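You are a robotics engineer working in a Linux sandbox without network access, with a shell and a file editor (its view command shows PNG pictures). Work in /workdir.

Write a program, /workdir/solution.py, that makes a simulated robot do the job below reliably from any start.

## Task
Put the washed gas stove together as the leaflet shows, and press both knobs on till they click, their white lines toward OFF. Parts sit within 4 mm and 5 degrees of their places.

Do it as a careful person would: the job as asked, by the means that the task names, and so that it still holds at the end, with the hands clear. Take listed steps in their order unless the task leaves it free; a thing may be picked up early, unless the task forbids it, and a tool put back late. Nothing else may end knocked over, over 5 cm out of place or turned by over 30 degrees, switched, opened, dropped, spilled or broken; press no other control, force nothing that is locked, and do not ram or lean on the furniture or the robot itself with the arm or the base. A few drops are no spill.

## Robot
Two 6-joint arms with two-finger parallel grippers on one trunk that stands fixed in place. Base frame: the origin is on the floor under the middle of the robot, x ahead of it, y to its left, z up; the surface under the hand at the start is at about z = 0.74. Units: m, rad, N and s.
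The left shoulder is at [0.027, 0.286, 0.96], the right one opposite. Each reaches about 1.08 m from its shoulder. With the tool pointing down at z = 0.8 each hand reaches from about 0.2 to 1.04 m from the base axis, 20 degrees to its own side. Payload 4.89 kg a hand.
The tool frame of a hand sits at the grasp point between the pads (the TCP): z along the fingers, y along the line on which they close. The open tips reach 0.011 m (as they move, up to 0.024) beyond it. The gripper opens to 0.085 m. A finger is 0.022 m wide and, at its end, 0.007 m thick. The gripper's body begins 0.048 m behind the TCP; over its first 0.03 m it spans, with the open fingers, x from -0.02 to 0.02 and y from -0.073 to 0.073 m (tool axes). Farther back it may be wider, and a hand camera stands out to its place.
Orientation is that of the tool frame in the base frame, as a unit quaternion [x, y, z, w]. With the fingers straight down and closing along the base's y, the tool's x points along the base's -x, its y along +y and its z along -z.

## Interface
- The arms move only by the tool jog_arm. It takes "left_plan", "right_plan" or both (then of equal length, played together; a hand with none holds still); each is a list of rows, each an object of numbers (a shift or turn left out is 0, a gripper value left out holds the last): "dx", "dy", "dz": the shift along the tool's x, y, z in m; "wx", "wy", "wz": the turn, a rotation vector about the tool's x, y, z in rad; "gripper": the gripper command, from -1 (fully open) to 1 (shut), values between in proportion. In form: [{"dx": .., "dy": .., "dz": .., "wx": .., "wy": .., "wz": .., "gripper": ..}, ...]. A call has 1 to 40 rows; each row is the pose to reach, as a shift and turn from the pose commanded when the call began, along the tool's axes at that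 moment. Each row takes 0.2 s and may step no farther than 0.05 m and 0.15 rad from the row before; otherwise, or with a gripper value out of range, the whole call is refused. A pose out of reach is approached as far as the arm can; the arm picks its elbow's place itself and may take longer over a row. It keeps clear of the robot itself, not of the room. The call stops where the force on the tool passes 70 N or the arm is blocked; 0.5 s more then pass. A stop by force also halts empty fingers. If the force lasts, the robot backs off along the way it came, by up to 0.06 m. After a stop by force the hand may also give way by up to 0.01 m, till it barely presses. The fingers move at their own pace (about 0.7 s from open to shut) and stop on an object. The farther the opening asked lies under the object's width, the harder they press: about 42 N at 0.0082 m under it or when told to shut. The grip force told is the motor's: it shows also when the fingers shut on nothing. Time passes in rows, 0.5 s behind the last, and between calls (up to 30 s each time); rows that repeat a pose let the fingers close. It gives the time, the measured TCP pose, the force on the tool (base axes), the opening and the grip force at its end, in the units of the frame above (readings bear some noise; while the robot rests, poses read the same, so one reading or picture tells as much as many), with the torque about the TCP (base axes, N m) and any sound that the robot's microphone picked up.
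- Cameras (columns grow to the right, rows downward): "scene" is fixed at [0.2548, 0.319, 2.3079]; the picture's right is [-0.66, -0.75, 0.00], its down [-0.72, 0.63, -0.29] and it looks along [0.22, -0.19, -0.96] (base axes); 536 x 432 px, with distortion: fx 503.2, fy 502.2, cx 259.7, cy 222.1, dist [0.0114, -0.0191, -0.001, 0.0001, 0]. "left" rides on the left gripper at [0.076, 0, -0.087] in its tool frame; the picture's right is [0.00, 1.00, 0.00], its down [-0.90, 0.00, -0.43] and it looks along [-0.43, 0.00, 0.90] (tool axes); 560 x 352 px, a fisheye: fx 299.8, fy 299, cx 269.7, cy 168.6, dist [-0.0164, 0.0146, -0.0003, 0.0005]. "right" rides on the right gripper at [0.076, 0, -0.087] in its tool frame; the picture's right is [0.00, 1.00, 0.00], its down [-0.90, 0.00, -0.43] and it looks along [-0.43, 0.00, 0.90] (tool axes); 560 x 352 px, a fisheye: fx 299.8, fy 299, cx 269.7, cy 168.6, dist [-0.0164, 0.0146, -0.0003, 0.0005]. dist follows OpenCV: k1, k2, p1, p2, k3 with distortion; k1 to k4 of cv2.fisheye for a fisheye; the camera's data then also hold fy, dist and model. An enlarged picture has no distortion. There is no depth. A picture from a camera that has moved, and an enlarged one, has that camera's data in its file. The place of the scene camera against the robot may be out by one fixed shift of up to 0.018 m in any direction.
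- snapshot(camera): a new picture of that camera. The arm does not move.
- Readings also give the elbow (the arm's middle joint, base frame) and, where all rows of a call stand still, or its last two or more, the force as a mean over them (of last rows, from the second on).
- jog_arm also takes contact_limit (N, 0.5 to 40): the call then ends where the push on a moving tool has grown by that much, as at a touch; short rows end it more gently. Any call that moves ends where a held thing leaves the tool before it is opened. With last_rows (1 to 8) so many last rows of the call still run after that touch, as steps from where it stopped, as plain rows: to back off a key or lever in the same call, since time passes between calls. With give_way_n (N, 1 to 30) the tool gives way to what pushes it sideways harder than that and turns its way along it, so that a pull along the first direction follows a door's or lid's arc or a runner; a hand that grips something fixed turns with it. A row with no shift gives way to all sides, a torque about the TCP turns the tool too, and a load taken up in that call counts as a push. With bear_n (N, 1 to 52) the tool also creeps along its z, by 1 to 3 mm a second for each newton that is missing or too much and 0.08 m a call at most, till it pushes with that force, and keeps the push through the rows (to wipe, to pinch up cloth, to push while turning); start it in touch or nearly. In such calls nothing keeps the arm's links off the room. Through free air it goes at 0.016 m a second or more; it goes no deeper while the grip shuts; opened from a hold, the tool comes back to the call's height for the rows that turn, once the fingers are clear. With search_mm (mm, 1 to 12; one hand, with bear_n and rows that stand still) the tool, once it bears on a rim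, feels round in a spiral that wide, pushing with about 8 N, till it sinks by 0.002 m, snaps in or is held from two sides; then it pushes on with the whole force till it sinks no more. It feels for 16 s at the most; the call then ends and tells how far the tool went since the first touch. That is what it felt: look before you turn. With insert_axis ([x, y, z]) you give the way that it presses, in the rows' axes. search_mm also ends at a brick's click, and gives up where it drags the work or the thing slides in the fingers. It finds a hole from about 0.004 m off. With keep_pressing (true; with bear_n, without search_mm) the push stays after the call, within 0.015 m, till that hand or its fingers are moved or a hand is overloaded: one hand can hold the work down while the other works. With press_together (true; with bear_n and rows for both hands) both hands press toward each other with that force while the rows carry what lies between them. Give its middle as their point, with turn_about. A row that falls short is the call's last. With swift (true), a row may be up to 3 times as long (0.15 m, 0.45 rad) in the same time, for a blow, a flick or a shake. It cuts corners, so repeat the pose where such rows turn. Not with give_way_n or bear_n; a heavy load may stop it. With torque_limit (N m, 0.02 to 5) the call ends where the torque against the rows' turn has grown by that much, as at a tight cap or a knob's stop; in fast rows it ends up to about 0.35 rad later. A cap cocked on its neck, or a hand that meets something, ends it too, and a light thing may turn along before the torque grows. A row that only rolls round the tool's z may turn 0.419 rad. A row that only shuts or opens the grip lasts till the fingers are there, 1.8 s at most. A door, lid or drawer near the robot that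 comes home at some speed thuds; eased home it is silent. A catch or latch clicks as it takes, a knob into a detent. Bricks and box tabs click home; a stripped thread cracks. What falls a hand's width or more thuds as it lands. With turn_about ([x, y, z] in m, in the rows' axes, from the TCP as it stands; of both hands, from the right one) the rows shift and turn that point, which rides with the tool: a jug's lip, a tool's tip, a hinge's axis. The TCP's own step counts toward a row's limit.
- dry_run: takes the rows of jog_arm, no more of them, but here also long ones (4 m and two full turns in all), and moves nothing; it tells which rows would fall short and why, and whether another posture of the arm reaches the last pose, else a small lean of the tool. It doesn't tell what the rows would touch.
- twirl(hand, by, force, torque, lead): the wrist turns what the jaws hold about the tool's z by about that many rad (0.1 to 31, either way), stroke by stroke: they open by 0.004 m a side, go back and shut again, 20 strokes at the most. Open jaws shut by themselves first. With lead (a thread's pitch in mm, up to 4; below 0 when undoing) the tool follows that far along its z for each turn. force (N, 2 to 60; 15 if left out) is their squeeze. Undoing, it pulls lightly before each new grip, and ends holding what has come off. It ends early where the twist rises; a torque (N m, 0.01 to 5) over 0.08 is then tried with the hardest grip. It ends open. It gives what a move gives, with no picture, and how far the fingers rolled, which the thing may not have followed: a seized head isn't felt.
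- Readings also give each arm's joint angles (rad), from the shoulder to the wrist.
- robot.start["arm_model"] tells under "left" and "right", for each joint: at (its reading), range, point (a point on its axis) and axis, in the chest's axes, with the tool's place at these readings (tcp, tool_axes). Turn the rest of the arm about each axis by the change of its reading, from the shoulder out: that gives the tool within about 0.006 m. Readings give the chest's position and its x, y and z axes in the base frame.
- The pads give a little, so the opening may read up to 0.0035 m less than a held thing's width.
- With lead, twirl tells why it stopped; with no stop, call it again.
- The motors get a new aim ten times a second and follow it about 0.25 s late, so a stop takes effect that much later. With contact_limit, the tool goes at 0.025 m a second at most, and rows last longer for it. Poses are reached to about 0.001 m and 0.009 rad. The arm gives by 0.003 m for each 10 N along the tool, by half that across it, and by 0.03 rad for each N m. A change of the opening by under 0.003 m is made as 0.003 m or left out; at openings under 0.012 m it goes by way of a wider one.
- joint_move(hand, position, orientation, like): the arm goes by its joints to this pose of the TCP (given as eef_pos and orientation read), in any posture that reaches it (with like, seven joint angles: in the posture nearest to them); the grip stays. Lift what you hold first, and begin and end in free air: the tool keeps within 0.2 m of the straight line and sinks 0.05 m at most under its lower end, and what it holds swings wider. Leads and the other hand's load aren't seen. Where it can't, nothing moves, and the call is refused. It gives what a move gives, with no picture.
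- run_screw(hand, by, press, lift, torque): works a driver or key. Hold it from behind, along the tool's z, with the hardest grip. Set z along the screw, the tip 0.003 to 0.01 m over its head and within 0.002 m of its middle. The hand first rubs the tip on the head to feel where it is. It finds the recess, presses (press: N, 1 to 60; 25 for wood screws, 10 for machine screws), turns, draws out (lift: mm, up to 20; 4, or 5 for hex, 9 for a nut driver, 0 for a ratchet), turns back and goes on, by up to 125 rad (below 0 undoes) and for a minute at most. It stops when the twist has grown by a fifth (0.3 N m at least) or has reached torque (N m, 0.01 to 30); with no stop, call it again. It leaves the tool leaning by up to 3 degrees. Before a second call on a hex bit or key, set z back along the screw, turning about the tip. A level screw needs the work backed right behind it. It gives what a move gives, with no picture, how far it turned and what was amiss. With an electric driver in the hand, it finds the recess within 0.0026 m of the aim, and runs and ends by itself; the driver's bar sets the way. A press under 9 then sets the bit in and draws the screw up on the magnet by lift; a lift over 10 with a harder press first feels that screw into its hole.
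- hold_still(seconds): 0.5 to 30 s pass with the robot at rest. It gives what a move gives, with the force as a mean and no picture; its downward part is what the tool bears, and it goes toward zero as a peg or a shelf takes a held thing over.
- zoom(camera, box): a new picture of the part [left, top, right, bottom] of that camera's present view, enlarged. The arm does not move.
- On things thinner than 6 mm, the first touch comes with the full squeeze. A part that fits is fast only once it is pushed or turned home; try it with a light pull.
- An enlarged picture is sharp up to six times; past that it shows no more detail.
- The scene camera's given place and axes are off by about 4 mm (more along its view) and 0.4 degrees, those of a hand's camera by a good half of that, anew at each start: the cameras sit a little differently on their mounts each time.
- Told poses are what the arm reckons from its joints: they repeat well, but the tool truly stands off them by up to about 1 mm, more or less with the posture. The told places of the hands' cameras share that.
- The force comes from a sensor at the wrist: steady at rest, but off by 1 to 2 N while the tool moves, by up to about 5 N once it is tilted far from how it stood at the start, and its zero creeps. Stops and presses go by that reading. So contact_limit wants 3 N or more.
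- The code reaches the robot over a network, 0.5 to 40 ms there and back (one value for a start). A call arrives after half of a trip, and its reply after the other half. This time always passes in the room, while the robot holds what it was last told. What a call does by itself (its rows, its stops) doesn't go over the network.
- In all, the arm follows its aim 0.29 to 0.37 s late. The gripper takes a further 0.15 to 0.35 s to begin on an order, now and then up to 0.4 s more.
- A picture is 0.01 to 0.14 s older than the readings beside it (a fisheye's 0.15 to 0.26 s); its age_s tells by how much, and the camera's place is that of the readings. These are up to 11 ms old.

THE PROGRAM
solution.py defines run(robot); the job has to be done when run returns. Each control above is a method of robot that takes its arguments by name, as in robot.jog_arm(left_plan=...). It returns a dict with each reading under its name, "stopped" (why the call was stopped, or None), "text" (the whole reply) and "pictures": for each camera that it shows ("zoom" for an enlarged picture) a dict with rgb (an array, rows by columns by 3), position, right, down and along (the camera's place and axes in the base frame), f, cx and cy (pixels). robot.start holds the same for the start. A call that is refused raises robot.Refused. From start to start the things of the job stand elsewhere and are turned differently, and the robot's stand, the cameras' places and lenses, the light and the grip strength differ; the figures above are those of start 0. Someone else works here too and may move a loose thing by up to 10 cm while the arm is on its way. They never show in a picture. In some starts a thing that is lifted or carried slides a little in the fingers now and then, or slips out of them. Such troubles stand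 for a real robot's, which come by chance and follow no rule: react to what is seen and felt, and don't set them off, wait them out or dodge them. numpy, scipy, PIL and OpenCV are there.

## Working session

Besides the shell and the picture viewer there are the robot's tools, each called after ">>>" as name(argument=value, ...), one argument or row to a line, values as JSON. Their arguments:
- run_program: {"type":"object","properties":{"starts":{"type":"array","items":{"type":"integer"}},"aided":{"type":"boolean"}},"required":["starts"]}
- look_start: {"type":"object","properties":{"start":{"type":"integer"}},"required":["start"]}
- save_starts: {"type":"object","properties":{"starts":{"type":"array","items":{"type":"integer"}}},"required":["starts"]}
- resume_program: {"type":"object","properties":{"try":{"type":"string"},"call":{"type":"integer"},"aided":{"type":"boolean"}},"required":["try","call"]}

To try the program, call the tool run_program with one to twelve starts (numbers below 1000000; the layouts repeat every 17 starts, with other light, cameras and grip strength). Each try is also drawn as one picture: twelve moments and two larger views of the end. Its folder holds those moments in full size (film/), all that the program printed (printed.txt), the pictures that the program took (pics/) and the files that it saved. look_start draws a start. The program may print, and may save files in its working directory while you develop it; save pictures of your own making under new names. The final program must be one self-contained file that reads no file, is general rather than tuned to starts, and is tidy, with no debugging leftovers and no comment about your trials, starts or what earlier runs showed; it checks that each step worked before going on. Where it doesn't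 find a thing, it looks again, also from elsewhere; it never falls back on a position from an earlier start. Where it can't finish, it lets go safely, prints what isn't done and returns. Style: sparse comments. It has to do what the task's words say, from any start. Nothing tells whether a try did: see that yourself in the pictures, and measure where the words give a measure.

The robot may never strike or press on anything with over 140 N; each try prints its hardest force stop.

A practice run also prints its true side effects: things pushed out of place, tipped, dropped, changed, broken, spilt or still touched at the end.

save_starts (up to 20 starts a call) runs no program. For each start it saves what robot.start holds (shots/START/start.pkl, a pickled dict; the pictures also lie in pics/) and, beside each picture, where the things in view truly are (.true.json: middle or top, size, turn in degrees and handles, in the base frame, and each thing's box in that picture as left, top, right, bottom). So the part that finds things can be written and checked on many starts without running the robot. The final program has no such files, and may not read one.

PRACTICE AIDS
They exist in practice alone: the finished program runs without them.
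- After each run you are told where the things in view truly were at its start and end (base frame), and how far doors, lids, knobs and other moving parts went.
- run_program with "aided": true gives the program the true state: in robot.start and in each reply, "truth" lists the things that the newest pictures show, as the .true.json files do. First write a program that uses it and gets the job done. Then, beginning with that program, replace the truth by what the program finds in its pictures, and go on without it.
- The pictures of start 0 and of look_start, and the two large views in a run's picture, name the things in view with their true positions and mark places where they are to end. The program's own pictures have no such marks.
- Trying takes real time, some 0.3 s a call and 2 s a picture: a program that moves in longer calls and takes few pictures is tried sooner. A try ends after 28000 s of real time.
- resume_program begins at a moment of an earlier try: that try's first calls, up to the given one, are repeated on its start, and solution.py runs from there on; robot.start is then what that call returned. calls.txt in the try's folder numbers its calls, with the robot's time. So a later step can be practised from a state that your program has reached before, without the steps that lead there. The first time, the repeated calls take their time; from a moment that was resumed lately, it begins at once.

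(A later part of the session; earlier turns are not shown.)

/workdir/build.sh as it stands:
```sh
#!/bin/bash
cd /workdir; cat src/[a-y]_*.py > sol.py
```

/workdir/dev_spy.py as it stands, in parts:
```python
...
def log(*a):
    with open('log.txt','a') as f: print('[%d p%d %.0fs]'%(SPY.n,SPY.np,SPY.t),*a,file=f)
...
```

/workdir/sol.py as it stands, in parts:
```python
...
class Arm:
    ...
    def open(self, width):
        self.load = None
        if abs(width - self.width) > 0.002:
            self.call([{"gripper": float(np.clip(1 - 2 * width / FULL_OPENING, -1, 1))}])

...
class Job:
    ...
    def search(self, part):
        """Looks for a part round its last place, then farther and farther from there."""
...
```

>>> run_program(
  starts=[2,4,6,10,11],
  aided=true,
)

```text
start 2: the program ran to its end; ended at 871 s after 398 calls; force stops 0; side effects: none; picture: runs/057_start2/film.png
truly, at the start (base frame, m): gas stove middle [0.578, 0.122, 0.783], turned -92.0 degrees; large drip pan middle [0.535, 0.469, 0.748], turned -88.0 degrees; large burner base middle [0.435, 0.64, 0.753], turned -93.0 degrees; large flame ring middle [0.751, 0.636, 0.749], turned -149.0 degrees; large burner cap middle [0.556, 0.714, 0.748], turned -117.0 degrees; large pan support middle [0.708, 0.458, 0.771], turned -86.0 degrees; small drip pan middle [0.634, -0.266, 0.748], turned -66.0 degrees; small burner base middle [0.43, -0.494, 0.753], turned 26.0 degrees; small flame ring middle [0.749, -0.303, 0.749], turned -100.0 degrees; small burner cap middle [0.844, -0.351, 0.748], turned -99.0 degrees; small pan support middle [0.851, -0.177, 0.771], turned -75.0 degrees; stove knob middle [0.529, 0.637, 0.754], turned 57.0 degrees; stove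 knob middle [0.692, -0.459, 0.754], turned 120.0 degrees
truly, at the end (base frame, m): gas stove middle [0.578, 0.122, 0.783], turned -92.0 degrees; large drip pan middle [0.599, 0.24, 0.816], turned -120.0 degrees; large burner base middle [0.6, 0.24, 0.825], turned -134.0 degrees; large flame ring middle [0.6, 0.241, 0.84], turned 179.0 degrees; large burner cap middle [0.6, 0.241, 0.85], turned -170.0 degrees; large pan support middle [0.6, 0.24, 0.84], turned 179.0 degrees; small drip pan middle [0.593, 0.003, 0.816], turned -37.0 degrees; small burner base middle [0.593, 0.004, 0.825], turned 95.0 degrees; small flame ring middle [0.594, 0.004, 0.84], turned -72.0 degrees; small burner cap middle [0.594, 0.004, 0.85], turned -72.0 degrees; small pan support middle [0.593, 0.003, 0.84], turned -2.0 degrees; stove knob middle [0.47, 0.177, 0.825], turned -92.0 degrees; stove knob middle [0.467, 0.074, 0.825], turned -92.0 degrees
The stove is put together.

start 4: the program ran to its end; ended at 944 s after 415 calls; force stops 0; side effects: none; picture: runs/057_start4/film.png
truly, at the start (base frame, m): gas stove middle [0.642, 0.01, 0.783], turned -90.0 degrees; large drip pan middle [0.582, 0.343, 0.748], turned 90.0 degrees; large burner base middle [0.492, 0.49, 0.753], turned -172.0 degrees; large flame ring middle [0.608, 0.576, 0.749], turned 93.0 degrees; large burner cap middle [0.854, 0.507, 0.748], turned 92.0 degrees; large pan support middle [0.754, 0.374, 0.771], turned 97.0 degrees; small drip pan middle [0.545, -0.326, 0.748], turned -52.0 degrees; small burner base middle [0.469, -0.513, 0.753], turned -177.0 degrees; small flame ring middle [0.681, -0.539, 0.749], turned 108.0 degrees; small burner cap middle [0.732, -0.282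, 0.748], turned -154.0 degrees; small pan support middle [0.893, -0.34, 0.771], turned 176.0 degrees; stove knob middle [0.832, 0.188, 0.754], turned -166.0 degrees; stove knob middle [0.594, -0.535, 0.754], turned -68.0 degrees
truly, at the end (base frame, m): gas stove middle [0.641, 0.01, 0.783], turned -90.0 degrees; large drip pan middle [0.66, 0.128, 0.816], turned 75.0 degrees; large burner base middle [0.66, 0.128, 0.825], turned 144.0 degrees; large flame ring middle [0.66, 0.128, 0.84], turned 47.0 degrees; large burner cap middle [0.66, 0.127, 0.85], turned 64.0 degrees; large pan support middle [0.66, 0.127, 0.84], turned 0.0 degrees; small drip pan middle [0.66, -0.108, 0.816], turned -35.0 degrees; small burner base middle [0.66, -0.108, 0.825], turned -122.0 degrees; small flame ring middle [0.66, -0.109, 0.84], turned 152.0 degrees; small burner cap middle [0.661, -0.109, 0.85], turned -80.0 degrees; small pan support middle [0.66, -0.108, 0.84], turned -180.0 degrees; stove knob middle [0.532, 0.062, 0.825], turned -90.0 degrees; stove knob middle [0.532, -0.042, 0.825], turned -90.0 degrees
The stove is put together.

start 6: the program ran to its end; ended at 861 s after 400 calls; force stops 0; side effects: none; picture: runs/057_start6/film.png
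truly, at the start (base frame, m): gas stove middle [0.695, -0.091, 0.783], turned -88.0 degrees; large drip pan middle [0.664, 0.251, 0.748], turned -91.0 degrees; large burner base middle [0.567, 0.435, 0.753], turned 107.0 degrees; large flame ring middle [0.834, 0.526, 0.749], turned 128.0 degrees; large burner cap middle [0.877, 0.431, 0.748], turned -114.0 degrees; large pan support middle [0.872, 0.256, 0.771], turned -82.0 degrees; small drip pan middle [0.665, -0.441, 0.748], turned 60.0 degrees; small burner base middle [0.584, -0.57, 0.753], turned 141.0 degrees; small flame ring middle [0.678, -0.62, 0.749], turned 32.0 degrees; small burner cap middle [0.861, -0.697, 0.748], turned -179.0 degrees; small pan support middle [0.823, -0.467, 0.771], turned -179.0 degrees; stove knob middle [0.669, 0.389, 0.754], turned 146.0 degrees; stove knob middle [0.911, -0.279, 0.754], turned -26.0 degrees
truly, at the end (base frame, m): gas stove middle [0.695, -0.091, 0.783], turned -88.0 degrees; large drip pan middle [0.709, 0.029, 0.816], turned -118.0 degrees; large burner base middle [0.709, 0.028, 0.825], turned 67.0 degrees; large flame ring middle [0.71, 0.029, 0.84], turned 84.0 degrees; large burner cap middle [0.71, 0.029, 0.85], turned -140.0 degrees; large pan support middle [0.709, 0.028, 0.84], turned -88.0 degrees; small drip pan middle [0.717, -0.208, 0.816], turned 92.0 degrees; small burner base middle [0.717, -0.208, 0.825], turned -152.0 degrees; small flame ring middle [0.717, -0.208, 0.84], turned 65.0 degrees; small burner cap middle [0.717, -0.208, 0.85], turned -147.0 degrees; small pan support middle [0.717, -0.208, 0.84], turned -88.0 degrees; stove knob middle [0.583, -0.042, 0.825], turned -88.0 degrees; stove knob middle [0.587, -0.146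, 0.825], turned -91.0 degrees
The stove is put together.

start 10: the program ran to its end; ended at 979 s after 422 calls; force stops 0; side effects: none; picture: runs/057_start10/film.png
truly, at the start (base frame, m): gas stove middle [0.781, 0.009, 0.783], turned -90.0 degrees; large drip pan middle [0.622, 0.384, 0.748], turned -86.0 degrees; large burner base middle [0.641, 0.524, 0.753], turned 62.0 degrees; large flame ring middle [0.986, 0.361, 0.749], turned 135.0 degrees; large burner cap middle [0.965, 0.459, 0.748], turned 2.0 degrees; large pan support middle [0.83, 0.405, 0.771], turned -172.0 degrees; small drip pan middle [0.684, -0.336, 0.748], turned 179.0 degrees; small burner base middle [0.615, -0.449, 0.753], turned 118.0 degrees; small flame ring middle [0.884, -0.47, 0.749], turned 150.0 degrees; small burner cap middle [0.802, -0.535, 0.748], turned 33.0 degrees; small pan support middle [0.908, -0.317, 0.771], turned 85.0 degrees; stove knob middle [0.751, 0.583, 0.754], turned 3.0 degrees; stove knob middle [0.898, -0.564, 0.754], turned -47.0 degrees
truly, at the end (base frame, m): gas stove middle [0.781, 0.009, 0.783], turned -90.0 degrees; large drip pan middle [0.798, 0.127, 0.816], turned -100.0 degrees; large burner base middle [0.799, 0.126, 0.825], turned 42.0 degrees; large flame ring middle [0.798, 0.126, 0.84], turned 120.0 degrees; large burner cap middle [0.799, 0.125, 0.85], turned -23.0 degrees; large pan support middle [0.798, 0.126, 0.84], turned 90.0 degrees; small drip pan middle [0.8, -0.109, 0.816], turned -165.0 degrees; small burner base middle [0.8, -0.109, 0.825], turned -142.0 degrees; small flame ring middle [0.8, -0.11, 0.84], turned -179.0 degrees; small burner cap middle [0.8, -0.11, 0.85], turned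 64.0 degrees; small pan support middle [0.8, -0.11, 0.84], turned -180.0 degrees; stove knob middle [0.671, 0.06, 0.825], turned -90.0 degrees; stove knob middle [0.672, -0.044, 0.825], turned -89.0 degrees
The stove is put together.

start 11: the program ran to its end; ended at 1013 s after 440 calls; force stops 0; side effects: none; picture: runs/057_start11/film.png
truly, at the start (base frame, m): gas stove middle [0.694, 0.091, 0.783], turned -91.0 degrees; large drip pan middle [0.549, 0.43, 0.748], turned -86.0 degrees; large burner base middle [0.557, 0.67, 0.753], turned 145.0 degrees; large flame ring middle [0.858, 0.648, 0.749], turned 92.0 degrees; large burner cap middle [0.963, 0.376, 0.748], turned 70.0 degrees; large pan support middle [0.768, 0.437, 0.771], turned -92.0 degrees; small drip pan middle [0.591, -0.344, 0.748], turned 11.0 degrees; small burner base middle [0.767, -0.424, 0.753], turned 94.0 degrees; small flame ring middle [0.909, -0.454, 0.749], turned -4.0 degrees; small burner cap middle [0.942, -0.183, 0.748], turned -142.0 degrees; small pan support middle [0.799, -0.296, 0.771], turned -19.0 degrees; stove knob middle [0.675, 0.575, 0.754], turned -28.0 degrees; stove knob middle [0.634, -0.203, 0.754], turned -64.0 degrees
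truly, at the end (base frame, m): gas stove middle [0.694, 0.091, 0.783], turned -91.0 degrees; large drip pan middle [0.713, 0.208, 0.816], turned -119.0 degrees; large burner base middle [0.714, 0.208, 0.825], turned 73.0 degrees; large flame ring middle [0.714, 0.207, 0.84], turned 61.0 degrees; large burner cap middle [0.713, 0.208, 0.85], turned 123.0 degrees; large pan support middle [0.712, 0.208, 0.84], turned 179.0 degrees; small drip pan middle [0.711, -0.027, 0.816], turned 40.0 degrees; small burner base middle [0.712, -0.027, 0.825], turned -163.0 degrees; small flame ring middle [0.712, -0.027, 0.84], turned 26.0 degrees; small burner cap middle [0.713, -0.027, 0.85], turned 172.0 degrees; small pan support middle [0.711, -0.026, 0.84], turned -1.0 degrees; stove knob middle [0.585, 0.144, 0.825], turned -91.0 degrees; stove knob middle [0.584, 0.04, 0.825], turned -91.0 degrees
The stove is put together.
```

```bash
cd /workdir && python3 - <<'EOF'
import glob,re,numpy as np
for f in sorted(glob.glob('runs/057_*/log.txt')):
    at=None; out=[]
    for l in open(f):
        m=re.search(r'LETGO (.*) row (\d+) at \((.*)\)',l)
        if m: at=np.array(m[3].split(),float); nm=m[1][0]+m[1].split()[-1]
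        elif '!!' in l and 'let go' not in l: out.append(l.split(']')[1].strip()[:70])
        m=re.search(r'FOUND .*? \((.*?)\) tilt (\d+)',l)
        if m and at is not None:
            p=np.array(m[1].split(),float); out.append('%s fall%d d%d t%s'%(nm,at[2]-p[2],np.linalg.norm((p-at)[:2]),m[2])); at=None
    print(f[5:16],'; '.join(out))
EOF
grep -A22 "PICK small burner's knob" runs/057_start6/log.txt | cut -c1-170 | tail -24
```

```text
057_start10 lbase fall20 d64 t0; sbase fall34 d30 t63; lcap fall19 d63 t0; sknob fall20 d68 t0
057_start11 !! pick_up Setback missed the small drip pan lastfit 0.77; lbase fall19 d74 t0; sbase fall12 d19 t63; lcap fall20 d41 t0; sknob fall86 d5 t0
057_start2/ lbase fall19 d66 t0; sbase fall19 d43 t0; lcap fall19 d41 t0; sknob fall19 d95 t0
057_start4/ !! pick_up Setback touched something on the way to the large drip pan ; lbase fall19 d85 t0; sbase fall19 d21 t0; lcap fall19 d68 t0; sknob fall20 d87 t0
057_start6/ lbase fall42 d103 t0; sbase fall19 d29 t0; lcap fall42 d57 t0; sknob fall108 d1 t0
[329 p79 698s] PICK small burner's knob right cost 0.9/0.0 roll (-63.2 12.6) w 9.9 F 50.1 at (910.6 -278.6 782.9) fit 0.81 err(-0.4 0.4 -1.0) tilt 0.0/0 dyaw -0.3 off (-0
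[329 p79 698s]   low ('(-43.4 41.5 20.0)', 'inset 0.08>0.12')
[330 p79 702s] !! LETGO small burner's knob row 10 at (867.4 -236.6 862.1)
[330 p79 702s] !! go Setback let go lastfit 0.81
[336 p81 712s]   cands 4 ['sknob 0.79 (865.9 -235.8 754.0) t0', 'sknob 0.79 (865.9 -235.8 754.0) t0'] cpu 212
[340 p83 748s]   close (865.9 -235.9 754.0) sknob 0.84 t0;
[340 p83 748s] FOUND small burner's knob (866.0 -235.8 754.0) tilt 0 err(0.0 0.2 0.0) tilt 0.0/0 dyaw 0.2
[350 p84 766s] PICK small burner's knob right cost 4.6/1.5 roll (0.8 72.6) w 35.6 F 50.3 at (866.3 -235.7 767.0) fit 0.75 err(0.3 0.3 -1.0) tilt 0.0/0 dyaw -1.3 off (-0.1
[350 p84 766s]   low None
[352 p85 774s]   seat 0.78 n427 (1.1 1.0 -0.4) view (13.2 -21.0 35.8)
[354 p86 776s]   load 0.64 n415 shift (0.0 0.1 0.6) turn (0.0 0.2 0.5) err(-0.7 -0.3 -1.4) tilt 0.4/0 dyaw -1.8
[359 p86 782s]   feel True (0.0 0.2 13.0) [-1.  -0.5 -0.3]
[360 p86 787s] STOP stopped in row 8 (right hand): it sank and bears again, or is held from two sides; the commanded pose is now the measure [array([ 0.586, -0.147,  0.83
[360 p86 787s]   inserted (-0.7 -0.0 1.4)
[363 p86 794s] SOUND heard snap
[366 p86 797s]   press True [4. 1. 4.]
[369 p87 801s]   check 0.76 n384 (0.1 0.2 0.3) (0.5 -0.1 -2.6) err(-0.1 -0.6 -1.1) tilt 0.5/0 dyaw 0.1
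[375 p89 813s]   confirm large burner cap 0.90 (0.3 0.3 0.5) (0.5 -0.0)
[381 p91 825s]   confirm small burner cap 0.95 (0.1 0.3 -0.0) (0.1 0.0)
[386 p93 836s]   confirm large pan support 0.82 (0.2 0.0 0.0) (0.1 -0.0)
[391 p95 847s]   confirm small pan support 0.85 (-0.0 0.3 -0.5) (0.1 0.0)
[395 p97 853s]   confirm large burner's knob 0.73 (-0.1 -0.5 0.6) (0.3 0.5)
[399 p99 858s]   confirm small burner's knob 0.63 (-0.4 -0.5 0.1) (0.1 0.3)
[400 p99 861s] END cpu 222
```

```bash
cd /workdir && ./build.sh && cp sol.py solution.py && cp sol.py bak/final_candidate_4.py && awk 'length>120' solution.py | wc -l && diff bak/final_candidate_3.py solution.py; python3 -m pyflakes solution.py 2>/dev/null
```

```text
0
897c897
<         self.spins, self.round = spins(turns), shape.core is shape
---
>         self.spins, self.round, self.rolls = spins(turns), shape.core is shape, shape.radius < 0.04
1236a1237,1241
>     def inset(self, frame):
>         """How far a pose lies inside the part of the table that is known to be there."""
>         offsets = (frame[:3, 3] - self.tiles)[:, :2]
>         return min(offsets.max(0).min(), -offsets.min(0).max())
> 
1389c1394,1402
<         """Stops on the way to the goal: up as far as needed, across, and down."""
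---
>         if arm.load and arm.load.rolls and skin_of(arm.bodies(arm.aim))[:, 2].min() < TABLE + 5 * MM:
>             with contextlib.suppress(Setback):
>                 stops = self.low_way(arm, goal)
>                 if stops:
>                     return stops + self.high_way(arm, stops[-1], goal)
>         return self.high_way(arm, arm.aim, goal)
> 
>     def low_way(self, arm, goal):
>         """Stops that keep a load just over the table while near its edges: from higher up it could bounce off."""
1390a1404,1422
>         ahead = unit((goal - start)[:3, 3] * (1, 1, 0))
> 
>         def worth(frame):
>             return self.scene.inset(frame) - 0.25 * flat_gap(start, frame) - 0.45 * flat_gap(frame, goal) - frame[2, 3]
> 
>         most, best = worth(start), None
>         for height, turn in itertools.product((0.02, 0.042), range(-80, 81, 20)):
>             lifted = raised(start, height)
>             for length in np.arange(0, flat_gap(start, goal), 0.015):
>                 frame = shifted(lifted, rot(UP * turn * DEG) @ ahead * length)
>                 if not arm.reaches(frame) or self.room(arm, frame, obstacles) < BERTH + 3 * MM:
>                     break
>                 if worth(frame) > most:
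>                     most, best = worth(frame), [lifted, frame]
>         return best
> 
>     def high_way(self, arm, start, goal):
>         """Stops on the way to the goal: up as far as needed, across, and down."""
>         obstacles = self.scene.bodies(arm.load)
```

>>> run_program(
  starts=[680000,697001,714002,731003,748004,765005],
)

```text
start 680000: the program ran to its end; ended at 728 s after 355 calls; force stops 0; side effects: none; picture: runs/058_start680000/film.png
truly, at the start (base frame, m): gas stove middle [0.667, 0.026, 0.783], turned -87.0 degrees; large drip pan middle [0.592, 0.352, 0.748], turned -90.0 degrees; large burner base middle [0.541, 0.496, 0.753], turned -100.0 degrees; large flame ring middle [0.761, 0.599, 0.749], turned -50.0 degrees; large burner cap middle [0.989, 0.478, 0.748], turned 75.0 degrees; large pan support middle [0.788, 0.369, 0.771], turned -101.0 degrees; small drip pan middle [0.605, -0.349, 0.748], turned -163.0 degrees; small burner base middle [0.631, -0.543, 0.753], turned 177.0 degrees; small flame ring middle [0.769, -0.471, 0.749], turned 113.0 degrees; small burner cap middle [0.502, -0.481, 0.748], turned -47.0 degrees; small pan support middle [0.8, -0.358, 0.771], turned -92.0 degrees; stove knob middle [0.887, 0.617, 0.754], turned -29.0 degrees; stove knob middle [0.943, -0.348, 0.754], turned 105.0 degrees
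truly, at the end (base frame, m): gas stove middle [0.667, 0.026, 0.783], turned -87.0 degrees; large drip pan middle [0.681, 0.145, 0.816], turned -101.0 degrees; large burner base middle [0.681, 0.145, 0.825], turned -134.0 degrees; large flame ring middle [0.682, 0.145, 0.84], turned -87.0 degrees; large burner cap middle [0.681, 0.146, 0.85], turned 46.0 degrees; large pan support middle [0.683, 0.145, 0.84], turned -178.0 degrees; small drip pan middle [0.691, -0.091, 0.816], turned -145.0 degrees; small burner base middle [0.691, -0.091, 0.825], turned -142.0 degrees; small flame ring middle [0.691, -0.091, 0.84], turned 157.0 degrees; small burner cap middle [0.691, -0.091, 0.85], turned 1.0 degrees; small pan support middle [0.691, -0.09, 0.84], turned 2.0 degrees; stove knob middle [0.555, 0.073, 0.825], turned -87.0 degrees; stove knob middle [0.56, -0.031, 0.825], turned -88.0 degrees
The stove is put together.

start 697001: the program ran to its end; ended at 751 s after 362 calls; force stops 0; side effects: none; picture: runs/058_start697001/film.png
truly, at the start (base frame, m): gas stove middle [0.734, -0.067, 0.783], turned -176.0 degrees; large drip pan middle [0.588, 0.332, 0.748], turned -110.0 degrees; large burner base middle [0.561, 0.523, 0.753], turned 177.0 degrees; large flame ring middle [0.755, 0.342, 0.749], turned 149.0 degrees; large burner cap middle [0.838, 0.453, 0.748], turned 149.0 degrees; large pan support middle [0.895, 0.319, 0.771], turned -89.0 degrees; small drip pan middle [0.563, -0.34, 0.748], turned 82.0 degrees; small burner base middle [0.766, -0.395, 0.753], turned 117.0 degrees; small flame ring middle [0.548, -0.602, 0.749], turned 66.0 degrees; small burner cap middle [0.67, -0.272, 0.748], turned -10.0 degrees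; small pan support middle [0.926, -0.365, 0.771], turned 103.0 degrees; stove knob middle [0.796, 0.553, 0.754], turned -22.0 degrees; stove knob middle [0.844, -0.559, 0.754], turned 45.0 degrees
truly, at the end (base frame, m): gas stove middle [0.734, -0.067, 0.783], turned -176.0 degrees; large drip pan middle [0.852, -0.078, 0.816], turned -120.0 degrees; large burner base middle [0.853, -0.078, 0.825], turned 117.0 degrees; large flame ring middle [0.853, -0.078, 0.84], turned 123.0 degrees; large burner cap middle [0.852, -0.078, 0.85], turned 141.0 degrees; large pan support middle [0.852, -0.078, 0.84], turned -176.0 degrees; small drip pan middle [0.617, -0.094, 0.816], turned 102.0 degrees; small burner base middle [0.617, -0.093, 0.825], turned 153.0 degrees; small flame ring middle [0.617, -0.093, 0.84], turned 93.0 degrees; small burner cap middle [0.618, -0.093, 0.85], turned -37.0 degrees; small pan support middle [0.617, -0.094, 0.84], turned -176.0 degrees; stove knob middle [0.778, 0.045, 0.825], turned -176.0 degrees; stove knob middle [0.675, 0.038, 0.825], turned -176.0 degrees
The stove is put together.

start 714002: the program ran to its end; ended at 865 s after 390 calls; force stops 0; side effects: none; picture: runs/058_start714002/film.png
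truly, at the start (base frame, m): gas stove middle [0.578, 0.122, 0.783], turned -92.0 degrees; large drip pan middle [0.535, 0.469, 0.748], turned -88.0 degrees; large burner base middle [0.435, 0.64, 0.753], turned -93.0 degrees; large flame ring middle [0.751, 0.636, 0.749], turned -149.0 degrees; large burner cap middle [0.556, 0.714, 0.748], turned -117.0 degrees; large pan support middle [0.708, 0.458, 0.771], turned -86.0 degrees; small drip pan middle [0.634, -0.266, 0.748], turned -66.0 degrees; small burner base middle [0.43, -0.494, 0.753], turned 26.0 degrees; small flame ring middle [0.749, -0.303, 0.749], turned -100.0 degrees; small burner cap middle [0.844, -0.351, 0.748], turned -99.0 degrees; small pan support middle [0.851, -0.177, 0.771], turned -75.0 degrees; stove knob middle [0.529, 0.637, 0.754], turned 57.0 degrees; stove knob middle [0.692, -0.459, 0.754], turned 120.0 degrees; leaflet middle [0.954, 0.185, 0.873], turned -96.0 degrees
truly, at the end (base frame, m): gas stove middle [0.578, 0.122, 0.783], turned -92.0 degrees; large drip pan middle [0.6, 0.239, 0.816], turned -106.0 degrees; large burner base middle [0.6, 0.24, 0.825], turned -140.0 degrees; large flame ring middle [0.6, 0.241, 0.84], turned -178.0 degrees; large burner cap middle [0.601, 0.241, 0.85], turned -165.0 degrees; large pan support middle [0.599, 0.24, 0.84], turned 178.0 degrees; small drip pan middle [0.593, 0.004, 0.816], turned -37.0 degrees; small burner base middle [0.592, 0.003, 0.825], turned 80.0 degrees; small flame ring middle [0.593, 0.003, 0.84], turned -77.0 degrees; small burner cap middle [0.593, 0.004, 0.85], turned -72.0 degrees; small pan support middle [0.593, 0.004, 0.84], turned -2.0 degrees; stove knob middle [0.47, 0.177, 0.825], turned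 -92.0 degrees; stove knob middle [0.467, 0.074, 0.825], turned -93.0 degrees
The stove is put together.

start 731003: the program ran to its end; ended at 642 s after 326 calls; force stops 0; side effects: none; picture: runs/058_start731003/film.png
truly, at the start (base frame, m): gas stove middle [0.729, 0.095, 0.783], turned -86.0 degrees; large drip pan middle [0.692, 0.554, 0.748], turned -170.0 degrees; large burner base middle [0.54, 0.544, 0.753], turned 36.0 degrees; large flame ring middle [0.624, 0.706, 0.749], turned -6.0 degrees; large burner cap middle [0.793, 0.736, 0.748], turned -117.0 degrees; large pan support middle [0.891, 0.493, 0.771], turned -100.0 degrees; small drip pan middle [0.538, -0.251, 0.748], turned -87.0 degrees; small burner base middle [0.489, -0.416, 0.753], turned 47.0 degrees; small flame ring middle [0.722, -0.295, 0.749], turned 124.0 degrees; small burner cap middle [0.683, -0.217, 0.748], turned 62.0 degrees; small pan support middle [0.867, -0.354, 0.771], turned 179.0 degrees; stove knob middle [0.919, 0.644, 0.754], turned 45.0 degrees; stove knob middle [0.857, -0.223, 0.754], turned -101.0 degrees
truly, at the end (base frame, m): gas stove middle [0.729, 0.095, 0.783], turned -86.0 degrees; large drip pan middle [0.74, 0.215, 0.816], turned 165.0 degrees; large burner base middle [0.741, 0.215, 0.825], turned -5.0 degrees; large flame ring middle [0.741, 0.214, 0.84], turned -63.0 degrees; large burner cap middle [0.741, 0.214, 0.85], turned -158.0 degrees; large pan support middle [0.74, 0.215, 0.84], turned -177.0 degrees; small drip pan middle [0.755, -0.021, 0.816], turned -69.0 degrees; small burner base middle [0.755, -0.021, 0.825], turned 80.0 degrees; small flame ring middle [0.756, -0.022, 0.84], turned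 147.0 degrees; small burner cap middle [0.756, -0.021, 0.85], turned 32.0 degrees; small pan support middle [0.754, -0.021, 0.84], turned -87.0 degrees; stove knob middle [0.617, 0.14, 0.825], turned -87.0 degrees; stove knob middle [0.624, 0.036, 0.825], turned -87.0 degrees
The stove is put together.

start 748004: the program ran to its end; ended at 678 s after 334 calls; force stops 0; side effects: none; picture: runs/058_start748004/film.png
truly, at the start (base frame, m): gas stove middle [0.642, 0.01, 0.783], turned -90.0 degrees; large drip pan middle [0.582, 0.343, 0.748], turned 90.0 degrees; large burner base middle [0.492, 0.49, 0.753], turned -172.0 degrees; large flame ring middle [0.608, 0.576, 0.749], turned 93.0 degrees; large burner cap middle [0.854, 0.507, 0.748], turned 92.0 degrees; large pan support middle [0.754, 0.374, 0.771], turned 97.0 degrees; small drip pan middle [0.545, -0.326, 0.748], turned -52.0 degrees; small burner base middle [0.469, -0.513, 0.753], turned -177.0 degrees; small flame ring middle [0.681, -0.539, 0.749], turned 108.0 degrees; small burner cap middle [0.732, -0.282, 0.748], turned -154.0 degrees; small pan support middle [0.893, -0.34, 0.771], turned 176.0 degrees; stove knob middle [0.832, 0.188, 0.754], turned -166.0 degrees; stove knob middle [0.594, -0.535, 0.754], turned -68.0 degrees
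truly, at the end (base frame, m): gas stove middle [0.642, 0.01, 0.783], turned -90.0 degrees; large drip pan middle [0.661, 0.128, 0.816], turned 77.0 degrees; large burner base middle [0.66, 0.128, 0.825], turned 159.0 degrees; large flame ring middle [0.66, 0.128, 0.84], turned 47.0 degrees; large burner cap middle [0.66, 0.127, 0.85], turned 62.0 degrees; large pan support middle [0.661, 0.127, 0.84], turned 0.0 degrees; small drip pan middle [0.66, -0.108, 0.816], turned -36.0 degrees; small burner base middle [0.66, -0.108, 0.825], turned -129.0 degrees; small flame ring middle [0.66, -0.109, 0.84], turned 152.0 degrees; small burner cap middle [0.66, -0.109, 0.85], turned 161.0 degrees; small pan support middle [0.66, -0.109, 0.84], turned 180.0 degrees; stove knob middle [0.532, 0.062, 0.825], turned -90.0 degrees; stove knob middle [0.532, -0.042, 0.825], turned -90.0 degrees
The stove is put together.

start 765005: the program ran to its end; ended at 671 s after 336 calls; force stops 0; side effects: none; picture: runs/058_start765005/film.png
truly, at the start (base frame, m): gas stove middle [0.773, 0.071, 0.783], turned 6.0 degrees; large drip pan middle [0.675, 0.422, 0.748], turned -101.0 degrees; large burner base middle [0.738, 0.68, 0.753], turned 71.0 degrees; large flame ring middle [0.85, 0.545, 0.749], turned -2.0 degrees; large burner cap middle [0.596, 0.549, 0.748], turned 96.0 degrees; large pan support middle [0.854, 0.395, 0.771], turned -90.0 degrees; small drip pan middle [0.68, -0.293, 0.748], turned -47.0 degrees; small burner base middle [0.553, -0.362, 0.753], turned 97.0 degrees; small flame ring middle [0.902, -0.495, 0.749], turned -9.0 degrees; small burner cap middle [0.9, -0.152, 0.748], turned 54.0 degrees; small pan support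 middle [0.939, -0.329, 0.771], turned 27.0 degrees; stove knob middle [0.693, 0.59, 0.754], turned 57.0 degrees; stove knob middle [0.579, -0.551, 0.754], turned 10.0 degrees
truly, at the end (base frame, m): gas stove middle [0.773, 0.071, 0.783], turned 6.0 degrees; large drip pan middle [0.654, 0.078, 0.816], turned -139.0 degrees; large burner base middle [0.654, 0.077, 0.825], turned 27.0 degrees; large flame ring middle [0.653, 0.076, 0.84], turned -38.0 degrees; large burner cap middle [0.654, 0.076, 0.85], turned 42.0 degrees; large pan support middle [0.655, 0.077, 0.84], turned -174.0 degrees; small drip pan middle [0.889, 0.102, 0.816], turned -86.0 degrees; small burner base middle [0.889, 0.102, 0.825], turned 133.0 degrees; small flame ring middle [0.889, 0.102, 0.84], turned 34.0 degrees; small burner cap middle [0.889, 0.102, 0.85], turned 58.0 degrees; small pan support middle [0.889, 0.102, 0.84], turned 97.0 degrees; stove knob middle [0.733, -0.043, 0.825], turned 6.0 degrees; stove knob middle [0.836, -0.033, 0.825], turned 6.0 degrees
The stove is put together.
```

>>> run_program(
  starts=[782006,799007,816008,833009,850010,867011],
)

```text
start 782006: the program ran to its end; ended at 707 s after 344 calls; force stops 0; side effects: none; picture: runs/059_start782006/film.png
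truly, at the start (base frame, m): gas stove middle [0.695, -0.091, 0.783], turned -88.0 degrees; large drip pan middle [0.664, 0.251, 0.748], turned -91.0 degrees; large burner base middle [0.567, 0.435, 0.753], turned 107.0 degrees; large flame ring middle [0.834, 0.526, 0.749], turned 128.0 degrees; large burner cap middle [0.878, 0.431, 0.748], turned -114.0 degrees; large pan support middle [0.872, 0.255, 0.771], turned -82.0 degrees; small drip pan middle [0.665, -0.441, 0.748], turned 60.0 degrees; small burner base middle [0.584, -0.57, 0.753], turned 141.0 degrees; small flame ring middle [0.678, -0.62, 0.749], turned 32.0 degrees; small burner cap middle [0.861, -0.698, 0.748], turned -179.0 degrees; small pan support middle [0.823, -0.467, 0.771], turned -179.0 degrees; stove knob middle [0.669, 0.389, 0.754], turned 146.0 degrees; stove knob middle [0.911, -0.279, 0.754], turned -26.0 degrees
truly, at the end (base frame, m): gas stove middle [0.695, -0.091, 0.783], turned -88.0 degrees; large drip pan middle [0.709, 0.028, 0.816], turned -116.0 degrees; large burner base middle [0.709, 0.027, 0.825], turned 64.0 degrees; large flame ring middle [0.709, 0.027, 0.84], turned 85.0 degrees; large burner cap middle [0.709, 0.027, 0.85], turned -156.0 degrees; large pan support middle [0.708, 0.027, 0.84], turned -87.0 degrees; small drip pan middle [0.717, -0.208, 0.816], turned 92.0 degrees; small burner base middle [0.717, -0.209, 0.825], turned 166.0 degrees; small flame ring middle [0.716, -0.209, 0.84], turned 65.0 degrees; small burner cap middle [0.717, -0.21, 0.85], turned -146.0 degrees; small pan support middle [0.717, -0.208, 0.84], turned -88.0 degrees; stove knob middle [0.583, -0.042, 0.825], turned -88.0 degrees; stove knob middle [0.587, -0.146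, 0.825], turned -87.0 degrees
The stove is put together.

start 799007: the program ran to its end; ended at 593 s after 309 calls; force stops 0; side effects: none; picture: runs/059_start799007/film.png
truly, at the start (base frame, m): gas stove middle [0.729, 0.09, 0.783], turned 1.0 degrees; large drip pan middle [0.548, 0.354, 0.748], turned 28.0 degrees; large burner base middle [0.65, 0.553, 0.753], turned -44.0 degrees; large flame ring middle [0.859, 0.601, 0.749], turned 20.0 degrees; large burner cap middle [0.742, 0.541, 0.748], turned 73.0 degrees; large pan support middle [0.904, 0.357, 0.771], turned 81.0 degrees; small drip pan middle [0.588, -0.447, 0.748], turned -80.0 degrees; small burner base middle [0.635, -0.597, 0.753], turned 116.0 degrees; small flame ring middle [0.661, -0.28, 0.749], turned -46.0 degrees; small burner cap middle [0.752, -0.406, 0.748], turned -29.0 degrees; small pan support middle [0.887, -0.283, 0.771], turned -71.0 degrees; stove knob middle [0.71, 0.317, 0.754], turned 30.0 degrees; stove knob middle [0.961, -0.459, 0.754], turned -60.0 degrees
truly, at the end (base frame, m): gas stove middle [0.73, 0.09, 0.783], turned 1.0 degrees; large drip pan middle [0.611, 0.107, 0.816], turned -1.0 degrees; large burner base middle [0.611, 0.107, 0.825], turned -89.0 degrees; large flame ring middle [0.612, 0.107, 0.84], turned -10.0 degrees; large burner cap middle [0.612, 0.107, 0.85], turned 43.0 degrees; large pan support middle [0.611, 0.107, 0.84], turned 1.0 degrees; small drip pan middle [0.847, 0.11, 0.816], turned -63.0 degrees; small burner base middle [0.848, 0.11, 0.825], turned 173.0 degrees; small flame ring middle [0.847, 0.11, 0.84], turned -23.0 degrees; small burner cap middle [0.847, 0.11, 0.85], turned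 18.0 degrees; small pan support middle [0.847, 0.109, 0.84], turned 1.0 degrees; stove knob middle [0.679, -0.02, 0.825], turned 0.0 degrees; stove knob middle [0.783, -0.019, 0.825], turned 1.0 degrees
The stove is put together.

start 816008: the program ran to its end; ended at 744 s after 360 calls; force stops 0; side effects: none; picture: runs/059_start816008/film.png
truly, at the start (base frame, m): gas stove middle [0.645, 0.01, 0.783], turned -88.0 degrees; large drip pan middle [0.533, 0.338, 0.748], turned 172.0 degrees; large burner base middle [0.524, 0.512, 0.753], turned 175.0 degrees; large flame ring middle [0.609, 0.495, 0.749], turned -107.0 degrees; large burner cap middle [0.634, 0.617, 0.748], turned 158.0 degrees; large pan support middle [0.843, 0.369, 0.771], turned -102.0 degrees; small drip pan middle [0.575, -0.359, 0.748], turned -84.0 degrees; small burner base middle [0.512, -0.466, 0.753], turned 171.0 degrees; small flame ring middle [0.933, -0.378, 0.749], turned 26.0 degrees; small burner cap middle [0.588, -0.488, 0.748], turned -155.0 degrees; small pan support middle [0.735, -0.353, 0.771], turned 71.0 degrees; stove knob middle [0.912, 0.57, 0.754], turned 1.0 degrees; stove knob middle [0.801, -0.494, 0.754], turned -57.0 degrees
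truly, at the end (base frame, m): gas stove middle [0.645, 0.01, 0.783], turned -88.0 degrees; large drip pan middle [0.66, 0.128, 0.816], turned 158.0 degrees; large burner base middle [0.66, 0.127, 0.825], turned 131.0 degrees; large flame ring middle [0.661, 0.128, 0.84], turned -136.0 degrees; large burner cap middle [0.661, 0.128, 0.85], turned 114.0 degrees; large pan support middle [0.661, 0.128, 0.84], turned -179.0 degrees; small drip pan middle [0.667, -0.108, 0.816], turned -68.0 degrees; small burner base middle [0.666, -0.108, 0.825], turned -143.0 degrees; small flame ring middle [0.666, -0.109, 0.84], turned 12.0 degrees; small burner cap middle [0.666, -0.109, 0.85], turned -123.0 degrees; small pan support middle [0.666, -0.108, 0.84], turned 91.0 degrees; stove knob middle [0.534, 0.059, 0.825], turned -89.0 degrees; stove knob middle [0.537, -0.045, 0.825], turned -88.0 degrees
The stove is put together.

start 833009: the program ran to its end; ended at 618 s after 322 calls; force stops 0; side effects: none; picture: runs/059_start833009/film.png
truly, at the start (base frame, m): gas stove middle [0.641, -0.04, 0.783], turned -90.0 degrees; large drip pan middle [0.522, 0.345, 0.748], turned -91.0 degrees; large burner base middle [0.521, 0.499, 0.753], turned -170.0 degrees; large flame ring middle [0.96, 0.454, 0.749], turned -42.0 degrees; large burner cap middle [0.922, 0.284, 0.748], turned 129.0 degrees; large pan support middle [0.721, 0.305, 0.771], turned -169.0 degrees; small drip pan middle [0.503, -0.376, 0.748], turned 47.0 degrees; small burner base middle [0.482, -0.536, 0.753], turned 2.0 degrees; small flame ring middle [0.722, -0.571, 0.749], turned -90.0 degrees; small burner cap middle [0.645, -0.317, 0.748], turned 126.0 degrees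; small pan support middle [0.822, -0.444, 0.771], turned 9.0 degrees; stove knob middle [0.616, 0.557, 0.754], turned -3.0 degrees; stove knob middle [0.529, -0.612, 0.754], turned -29.0 degrees
truly, at the end (base frame, m): gas stove middle [0.642, -0.04, 0.783], turned -90.0 degrees; large drip pan middle [0.66, 0.078, 0.816], turned -120.0 degrees; large burner base middle [0.66, 0.078, 0.825], turned 145.0 degrees; large flame ring middle [0.66, 0.078, 0.84], turned -72.0 degrees; large burner cap middle [0.661, 0.078, 0.85], turned 114.0 degrees; large pan support middle [0.66, 0.078, 0.84], turned -180.0 degrees; small drip pan middle [0.66, -0.159, 0.816], turned 61.0 degrees; small burner base middle [0.66, -0.158, 0.825], turned 54.0 degrees; small flame ring middle [0.661, -0.158, 0.84], turned -45.0 degrees; small burner cap middle [0.661, -0.158, 0.85], turned -144.0 degrees; small pan support middle [0.661, -0.158, 0.84], turned 90.0 degrees; stove knob middle [0.532, 0.012, 0.825], turned -90.0 degrees; stove knob middle [0.532, -0.092, 0.825], turned -90.0 degrees
The stove is put together.

start 850010: the program ran to its end; ended at 657 s after 342 calls; force stops 0; side effects: none; picture: runs/059_start850010/film.png
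truly, at the start (base frame, m): gas stove middle [0.781, 0.009, 0.783], turned -90.0 degrees; large drip pan middle [0.622, 0.384, 0.748], turned -86.0 degrees; large burner base middle [0.641, 0.524, 0.753], turned 62.0 degrees; large flame ring middle [0.986, 0.36, 0.749], turned 135.0 degrees; large burner cap middle [0.965, 0.459, 0.748], turned 2.0 degrees; large pan support middle [0.83, 0.405, 0.771], turned -172.0 degrees; small drip pan middle [0.684, -0.336, 0.748], turned 179.0 degrees; small burner base middle [0.615, -0.449, 0.753], turned 118.0 degrees; small flame ring middle [0.883, -0.47, 0.749], turned 150.0 degrees; small burner cap middle [0.802, -0.536, 0.748], turned 33.0 degrees; small pan support middle [0.908, -0.317, 0.771], turned 85.0 degrees; stove knob middle [0.751, 0.583, 0.754], turned 3.0 degrees; stove knob middle [0.898, -0.564, 0.754], turned -47.0 degrees
truly, at the end (base frame, m): gas stove middle [0.781, 0.009, 0.783], turned -90.0 degrees; large drip pan middle [0.799, 0.127, 0.816], turned -101.0 degrees; large burner base middle [0.799, 0.127, 0.825], turned 18.0 degrees; large flame ring middle [0.798, 0.127, 0.84], turned 120.0 degrees; large burner cap middle [0.799, 0.127, 0.85], turned -26.0 degrees; large pan support middle [0.799, 0.127, 0.84], turned 91.0 degrees; small drip pan middle [0.801, -0.11, 0.816], turned -167.0 degrees; small burner base middle [0.8, -0.109, 0.825], turned 150.0 degrees; small flame ring middle [0.8, -0.11, 0.84], turned -179.0 degrees; small burner cap middle [0.801, -0.11, 0.85], turned 64.0 degrees; small pan support middle [0.801, -0.11, 0.84], turned -180.0 degrees; stove knob middle [0.671, 0.06, 0.825], turned -89.0 degrees; stove knob middle [0.672, -0.044, 0.825], turned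 -89.0 degrees
The stove is put together.

start 867011: the program ran to its end; ended at 596 s after 315 calls; force stops 0; side effects: none; picture: runs/059_start867011/film.png
truly, at the start (base frame, m): gas stove middle [0.694, 0.091, 0.783], turned -91.0 degrees; large drip pan middle [0.549, 0.43, 0.748], turned -86.0 degrees; large burner base middle [0.557, 0.67, 0.753], turned 145.0 degrees; large flame ring middle [0.858, 0.648, 0.749], turned 92.0 degrees; large burner cap middle [0.963, 0.376, 0.748], turned 70.0 degrees; large pan support middle [0.768, 0.437, 0.771], turned -92.0 degrees; small drip pan middle [0.591, -0.344, 0.748], turned 11.0 degrees; small burner base middle [0.767, -0.424, 0.753], turned 94.0 degrees; small flame ring middle [0.909, -0.454, 0.749], turned -4.0 degrees; small burner cap middle [0.942, -0.183, 0.748], turned -142.0 degrees; small pan support middle [0.799, -0.296, 0.771], turned -19.0 degrees; stove knob middle [0.675, 0.575, 0.754], turned -28.0 degrees; stove knob middle [0.634, -0.203, 0.754], turned -64.0 degrees
truly, at the end (base frame, m): gas stove middle [0.694, 0.091, 0.783], turned -91.0 degrees; large drip pan middle [0.713, 0.209, 0.816], turned -119.0 degrees; large burner base middle [0.714, 0.209, 0.825], turned 99.0 degrees; large flame ring middle [0.715, 0.208, 0.84], turned 61.0 degrees; large burner cap middle [0.715, 0.208, 0.85], turned 128.0 degrees; large pan support middle [0.714, 0.209, 0.84], turned 179.0 degrees; small drip pan middle [0.711, -0.028, 0.816], turned 40.0 degrees; small burner base middle [0.71, -0.027, 0.825], turned 122.0 degrees; small flame ring middle [0.71, -0.028, 0.84], turned 25.0 degrees; small burner cap middle [0.71, -0.028, 0.85], turned -175.0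 degrees; small pan support middle [0.711, -0.028, 0.84], turned -1.0 degrees; stove knob middle [0.585, 0.144, 0.825], turned -91.0 degrees; stove knob middle [0.584, 0.04, 0.825], turned -91.0 degrees
The stove is put together.
```

>>> run_program(
  starts=[884012,901013,918014,935015,952016],
)

```text
start 884012: the program ran to its end; ended at 636 s after 318 calls; force stops 0; side effects: none; picture: runs/060_start884012/film.png
truly, at the start (base frame, m): gas stove middle [0.736, -0.036, 0.783], turned -90.0 degrees; large drip pan middle [0.568, 0.3, 0.748], turned -9.0 degrees; large burner base middle [0.546, 0.485, 0.753], turned -161.0 degrees; large flame ring middle [0.633, 0.466, 0.749], turned 6.0 degrees; large burner cap middle [0.759, 0.469, 0.748], turned -75.0 degrees; large pan support middle [0.768, 0.304, 0.771], turned 177.0 degrees; small drip pan middle [0.549, -0.349, 0.748], turned -86.0 degrees; small burner base middle [0.527, -0.527, 0.753], turned -70.0 degrees; small flame ring middle [0.703, -0.533, 0.749], turned -50.0 degrees; small burner cap middle [0.612, -0.661, 0.748], turned 106.0 degrees; small pan support middle [0.843, -0.463, 0.771], turned -45.0 degrees; stove knob middle [1.0, 0.324, 0.754], turned 97.0 degrees; stove knob middle [0.673, -0.433, 0.754], turned 178.0 degrees
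truly, at the end (base frame, m): gas stove middle [0.736, -0.036, 0.783], turned -90.0 degrees; large drip pan middle [0.756, 0.082, 0.816], turned -23.0 degrees; large burner base middle [0.756, 0.083, 0.825], turned 153.0 degrees; large flame ring middle [0.756, 0.083, 0.84], turned -25.0 degrees; large burner cap middle [0.757, 0.083, 0.85], turned -106.0 degrees; large pan support middle [0.757, 0.082, 0.84], turned 90.0 degrees; small drip pan middle [0.754, -0.154, 0.816], turned -71.0 degrees; small burner base middle [0.754, -0.154, 0.825], turned -26.0 degrees; small flame ring middle [0.754, -0.154, 0.84], turned -21.0 degrees; small burner cap middle [0.754, -0.154, 0.85], turned 158.0 degrees; small pan support middle [0.754, -0.153, 0.84], turned -1.0 degrees; stove knob middle [0.627, 0.017, 0.825], turned -91.0 degrees; stove knob middle [0.626, -0.087, 0.825], turned -91.0 degrees
The stove is put together.

start 901013: the program ran to its end; ended at 801 s after 383 calls; force stops 0; side effects: none; picture: runs/060_start901013/film.png
truly, at the start (base frame, m): gas stove middle [0.535, 0.067, 0.783], turned -87.0 degrees; large drip pan middle [0.565, 0.5, 0.748], turned -108.0 degrees; large burner base middle [0.427, 0.692, 0.753], turned -6.0 degrees; large flame ring middle [0.668, 0.665, 0.749], turned -71.0 degrees; large burner cap middle [0.531, 0.661, 0.748], turned 152.0 degrees; large pan support middle [0.797, 0.478, 0.771], turned 3.0 degrees; small drip pan middle [0.503, -0.43, 0.748], turned 109.0 degrees; small burner base middle [0.656, -0.465, 0.753], turned -115.0 degrees; small flame ring middle [0.483, -0.265, 0.749], turned 51.0 degrees; small burner cap middle [0.668, -0.377, 0.748], turned 158.0 degrees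; small pan support middle [0.82, -0.219, 0.771], turned 0.0 degrees; stove knob middle [0.934, 0.51, 0.754], turned -99.0 degrees; stove knob middle [0.735, -0.386, 0.754], turned 106.0 degrees
truly, at the end (base frame, m): gas stove middle [0.535, 0.067, 0.783], turned -87.0 degrees; large drip pan middle [0.547, 0.186, 0.816], turned -123.0 degrees; large burner base middle [0.548, 0.186, 0.825], turned -39.0 degrees; large flame ring middle [0.547, 0.186, 0.84], turned -114.0 degrees; large burner cap middle [0.547, 0.186, 0.85], turned 95.0 degrees; large pan support middle [0.548, 0.185, 0.84], turned -87.0 degrees; small drip pan middle [0.56, -0.05, 0.816], turned 142.0 degrees; small burner base middle [0.56, -0.049, 0.825], turned -83.0 degrees; small flame ring middle [0.561, -0.05, 0.84], turned 68.0 degrees; small burner cap middle [0.561, -0.05, 0.85], turned -171.0 degrees; small pan support middle [0.56, -0.049, 0.84], turned 3.0 degrees; stove knob middle [0.423, 0.113, 0.825], turned -87.0 degrees; stove knob middle [0.429, 0.01, 0.825], turned -87.0 degrees
The stove is put together.

start 918014: the program ran to its end; ended at 710 s after 346 calls; force stops 0; side effects: none; picture: runs/060_start918014/film.png
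truly, at the start (base frame, m): gas stove middle [0.603, 0.011, 0.783], turned -88.0 degrees; large drip pan middle [0.642, 0.37, 0.748], turned -17.0 degrees; large burner base middle [0.464, 0.474, 0.753], turned -60.0 degrees; large flame ring middle [0.431, 0.345, 0.749], turned -175.0 degrees; large burner cap middle [0.751, 0.6, 0.748], turned -116.0 degrees; large pan support middle [0.831, 0.431, 0.771], turned -85.0 degrees; small drip pan middle [0.439, -0.459, 0.748], turned 13.0 degrees; small burner base middle [0.608, -0.392, 0.753], turned -11.0 degrees; small flame ring middle [0.491, -0.587, 0.749], turned -55.0 degrees; small burner cap middle [0.5, -0.286, 0.748], turned 20.0 degrees; small pan support middle [0.791, -0.33, 0.771], turned -16.0 degrees; stove knob middle [0.675, 0.53, 0.754], turned -111.0 degrees; stove knob middle [0.71, -0.625, 0.754], turned -17.0 degrees
truly, at the end (base frame, m): gas stove middle [0.603, 0.011, 0.783], turned -88.0 degrees; large drip pan middle [0.617, 0.13, 0.816], turned -31.0 degrees; large burner base middle [0.617, 0.13, 0.825], turned -87.0 degrees; large flame ring middle [0.617, 0.13, 0.84], turned 157.0 degrees; large burner cap middle [0.617, 0.129, 0.85], turned -159.0 degrees; large pan support middle [0.616, 0.13, 0.84], turned -178.0 degrees; small drip pan middle [0.625, -0.106, 0.816], turned 62.0 degrees; small burner base middle [0.625, -0.106, 0.825], turned 22.0 degrees; small flame ring middle [0.625, -0.106, 0.84], turned 3.0 degrees; small burner cap middle [0.625, -0.106, 0.85], turned 97.0 degrees; small pan support middle [0.625, -0.105, 0.84], turned 2.0 degrees; stove knob middle [0.491, 0.059, 0.825], turned -88.0 degrees; stove knob middle [0.495, -0.045, 0.825], turned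 -88.0 degrees
The stove is put together.

start 935015: the program ran to its end; ended at 612 s after 321 calls; force stops 0; side effects: none; picture: runs/060_start935015/film.png
truly, at the start (base frame, m): gas stove middle [0.679, 0.04, 0.783], turned -92.0 degrees; large drip pan middle [0.662, 0.416, 0.748], turned 177.0 degrees; large burner base middle [0.593, 0.624, 0.753], turned 120.0 degrees; large flame ring middle [0.713, 0.574, 0.749], turned 80.0 degrees; large burner cap middle [0.854, 0.593, 0.748], turned -174.0 degrees; large pan support middle [0.972, 0.342, 0.771], turned 4.0 degrees; small drip pan middle [0.595, -0.565, 0.748], turned -111.0 degrees; small burner base middle [0.629, -0.445, 0.753], turned 15.0 degrees; small flame ring middle [0.808, -0.303, 0.749], turned -15.0 degrees; small burner cap middle [0.733, -0.438, 0.748], turned -97.0 degrees; small pan support middle [0.926, -0.344, 0.771], turned 179.0 degrees; stove knob middle [0.843, 0.332, 0.754], turned -139.0 degrees; stove knob middle [0.604, -0.299, 0.754], turned -143.0 degrees
truly, at the end (base frame, m): gas stove middle [0.679, 0.04, 0.783], turned -92.0 degrees; large drip pan middle [0.703, 0.158, 0.816], turned 144.0 degrees; large burner base middle [0.702, 0.157, 0.825], turned 73.0 degrees; large flame ring middle [0.703, 0.157, 0.84], turned 32.0 degrees; large burner cap middle [0.703, 0.157, 0.85], turned 153.0 degrees; large pan support middle [0.703, 0.157, 0.84], turned 178.0 degrees; small drip pan middle [0.693, -0.079, 0.816], turned -69.0 degrees; small burner base middle [0.694, -0.078, 0.825], turned 43.0 degrees; small flame ring middle [0.694, -0.078, 0.84], turned -2.0 degrees; small burner cap middle [0.694, -0.078, 0.85], turned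 -68.0 degrees; small pan support middle [0.694, -0.078, 0.84], turned -92.0 degrees; stove knob middle [0.572, 0.096, 0.825], turned -92.0 degrees; stove knob middle [0.568, -0.008, 0.825], turned -92.0 degrees
The stove is put together.

start 952016: the program ran to its end; ended at 699 s after 342 calls; force stops 0; side effects: none; picture: runs/060_start952016/film.png
truly, at the start (base frame, m): gas stove middle [0.769, 0.022, 0.783], turned 0.0 degrees; large drip pan middle [0.665, 0.398, 0.748], turned -171.0 degrees; large burner base middle [0.702, 0.623, 0.753], turned -53.0 degrees; large flame ring middle [0.976, 0.591, 0.749], turned 3.0 degrees; large burner cap middle [0.748, 0.255, 0.748], turned 76.0 degrees; large pan support middle [0.91, 0.424, 0.771], turned -120.0 degrees; small drip pan middle [0.62, -0.32, 0.748], turned 6.0 degrees; small burner base middle [0.87, -0.495, 0.753], turned 146.0 degrees; small flame ring middle [1.011, -0.189, 0.749], turned 94.0 degrees; small burner cap middle [0.776, -0.485, 0.748], turned -13.0 degrees; small pan support middle [0.771, -0.238, 0.771], turned -179.0 degrees; stove knob middle [0.847, 0.278, 0.754], turned 113.0 degrees; stove knob middle [0.977, -0.382, 0.754], turned 11.0 degrees
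truly, at the end (base frame, m): gas stove middle [0.769, 0.022, 0.783], turned 0.0 degrees; large drip pan middle [0.652, 0.041, 0.816], turned 161.0 degrees; large burner base middle [0.652, 0.041, 0.825], turned -98.0 degrees; large flame ring middle [0.652, 0.042, 0.84], turned -27.0 degrees; large burner cap middle [0.652, 0.042, 0.85], turned -12.0 degrees; large pan support middle [0.653, 0.041, 0.84], turned -180.0 degrees; small drip pan middle [0.888, 0.04, 0.816], turned -9.0 degrees; small burner base middle [0.888, 0.041, 0.825], turned -169.0 degrees; small flame ring middle [0.888, 0.042, 0.84], turned 63.0 degrees; small burner cap middle [0.888, 0.041, 0.85], turned 33.0 degrees; small pan support middle [0.887, 0.04, 0.84], turned 0.0 degrees; stove knob middle [0.717, -0.087, 0.825], turned 0.0 degrees; stove knob middle [0.821, -0.087, 0.825], turned 1.0 degrees
The stove is put together.
```

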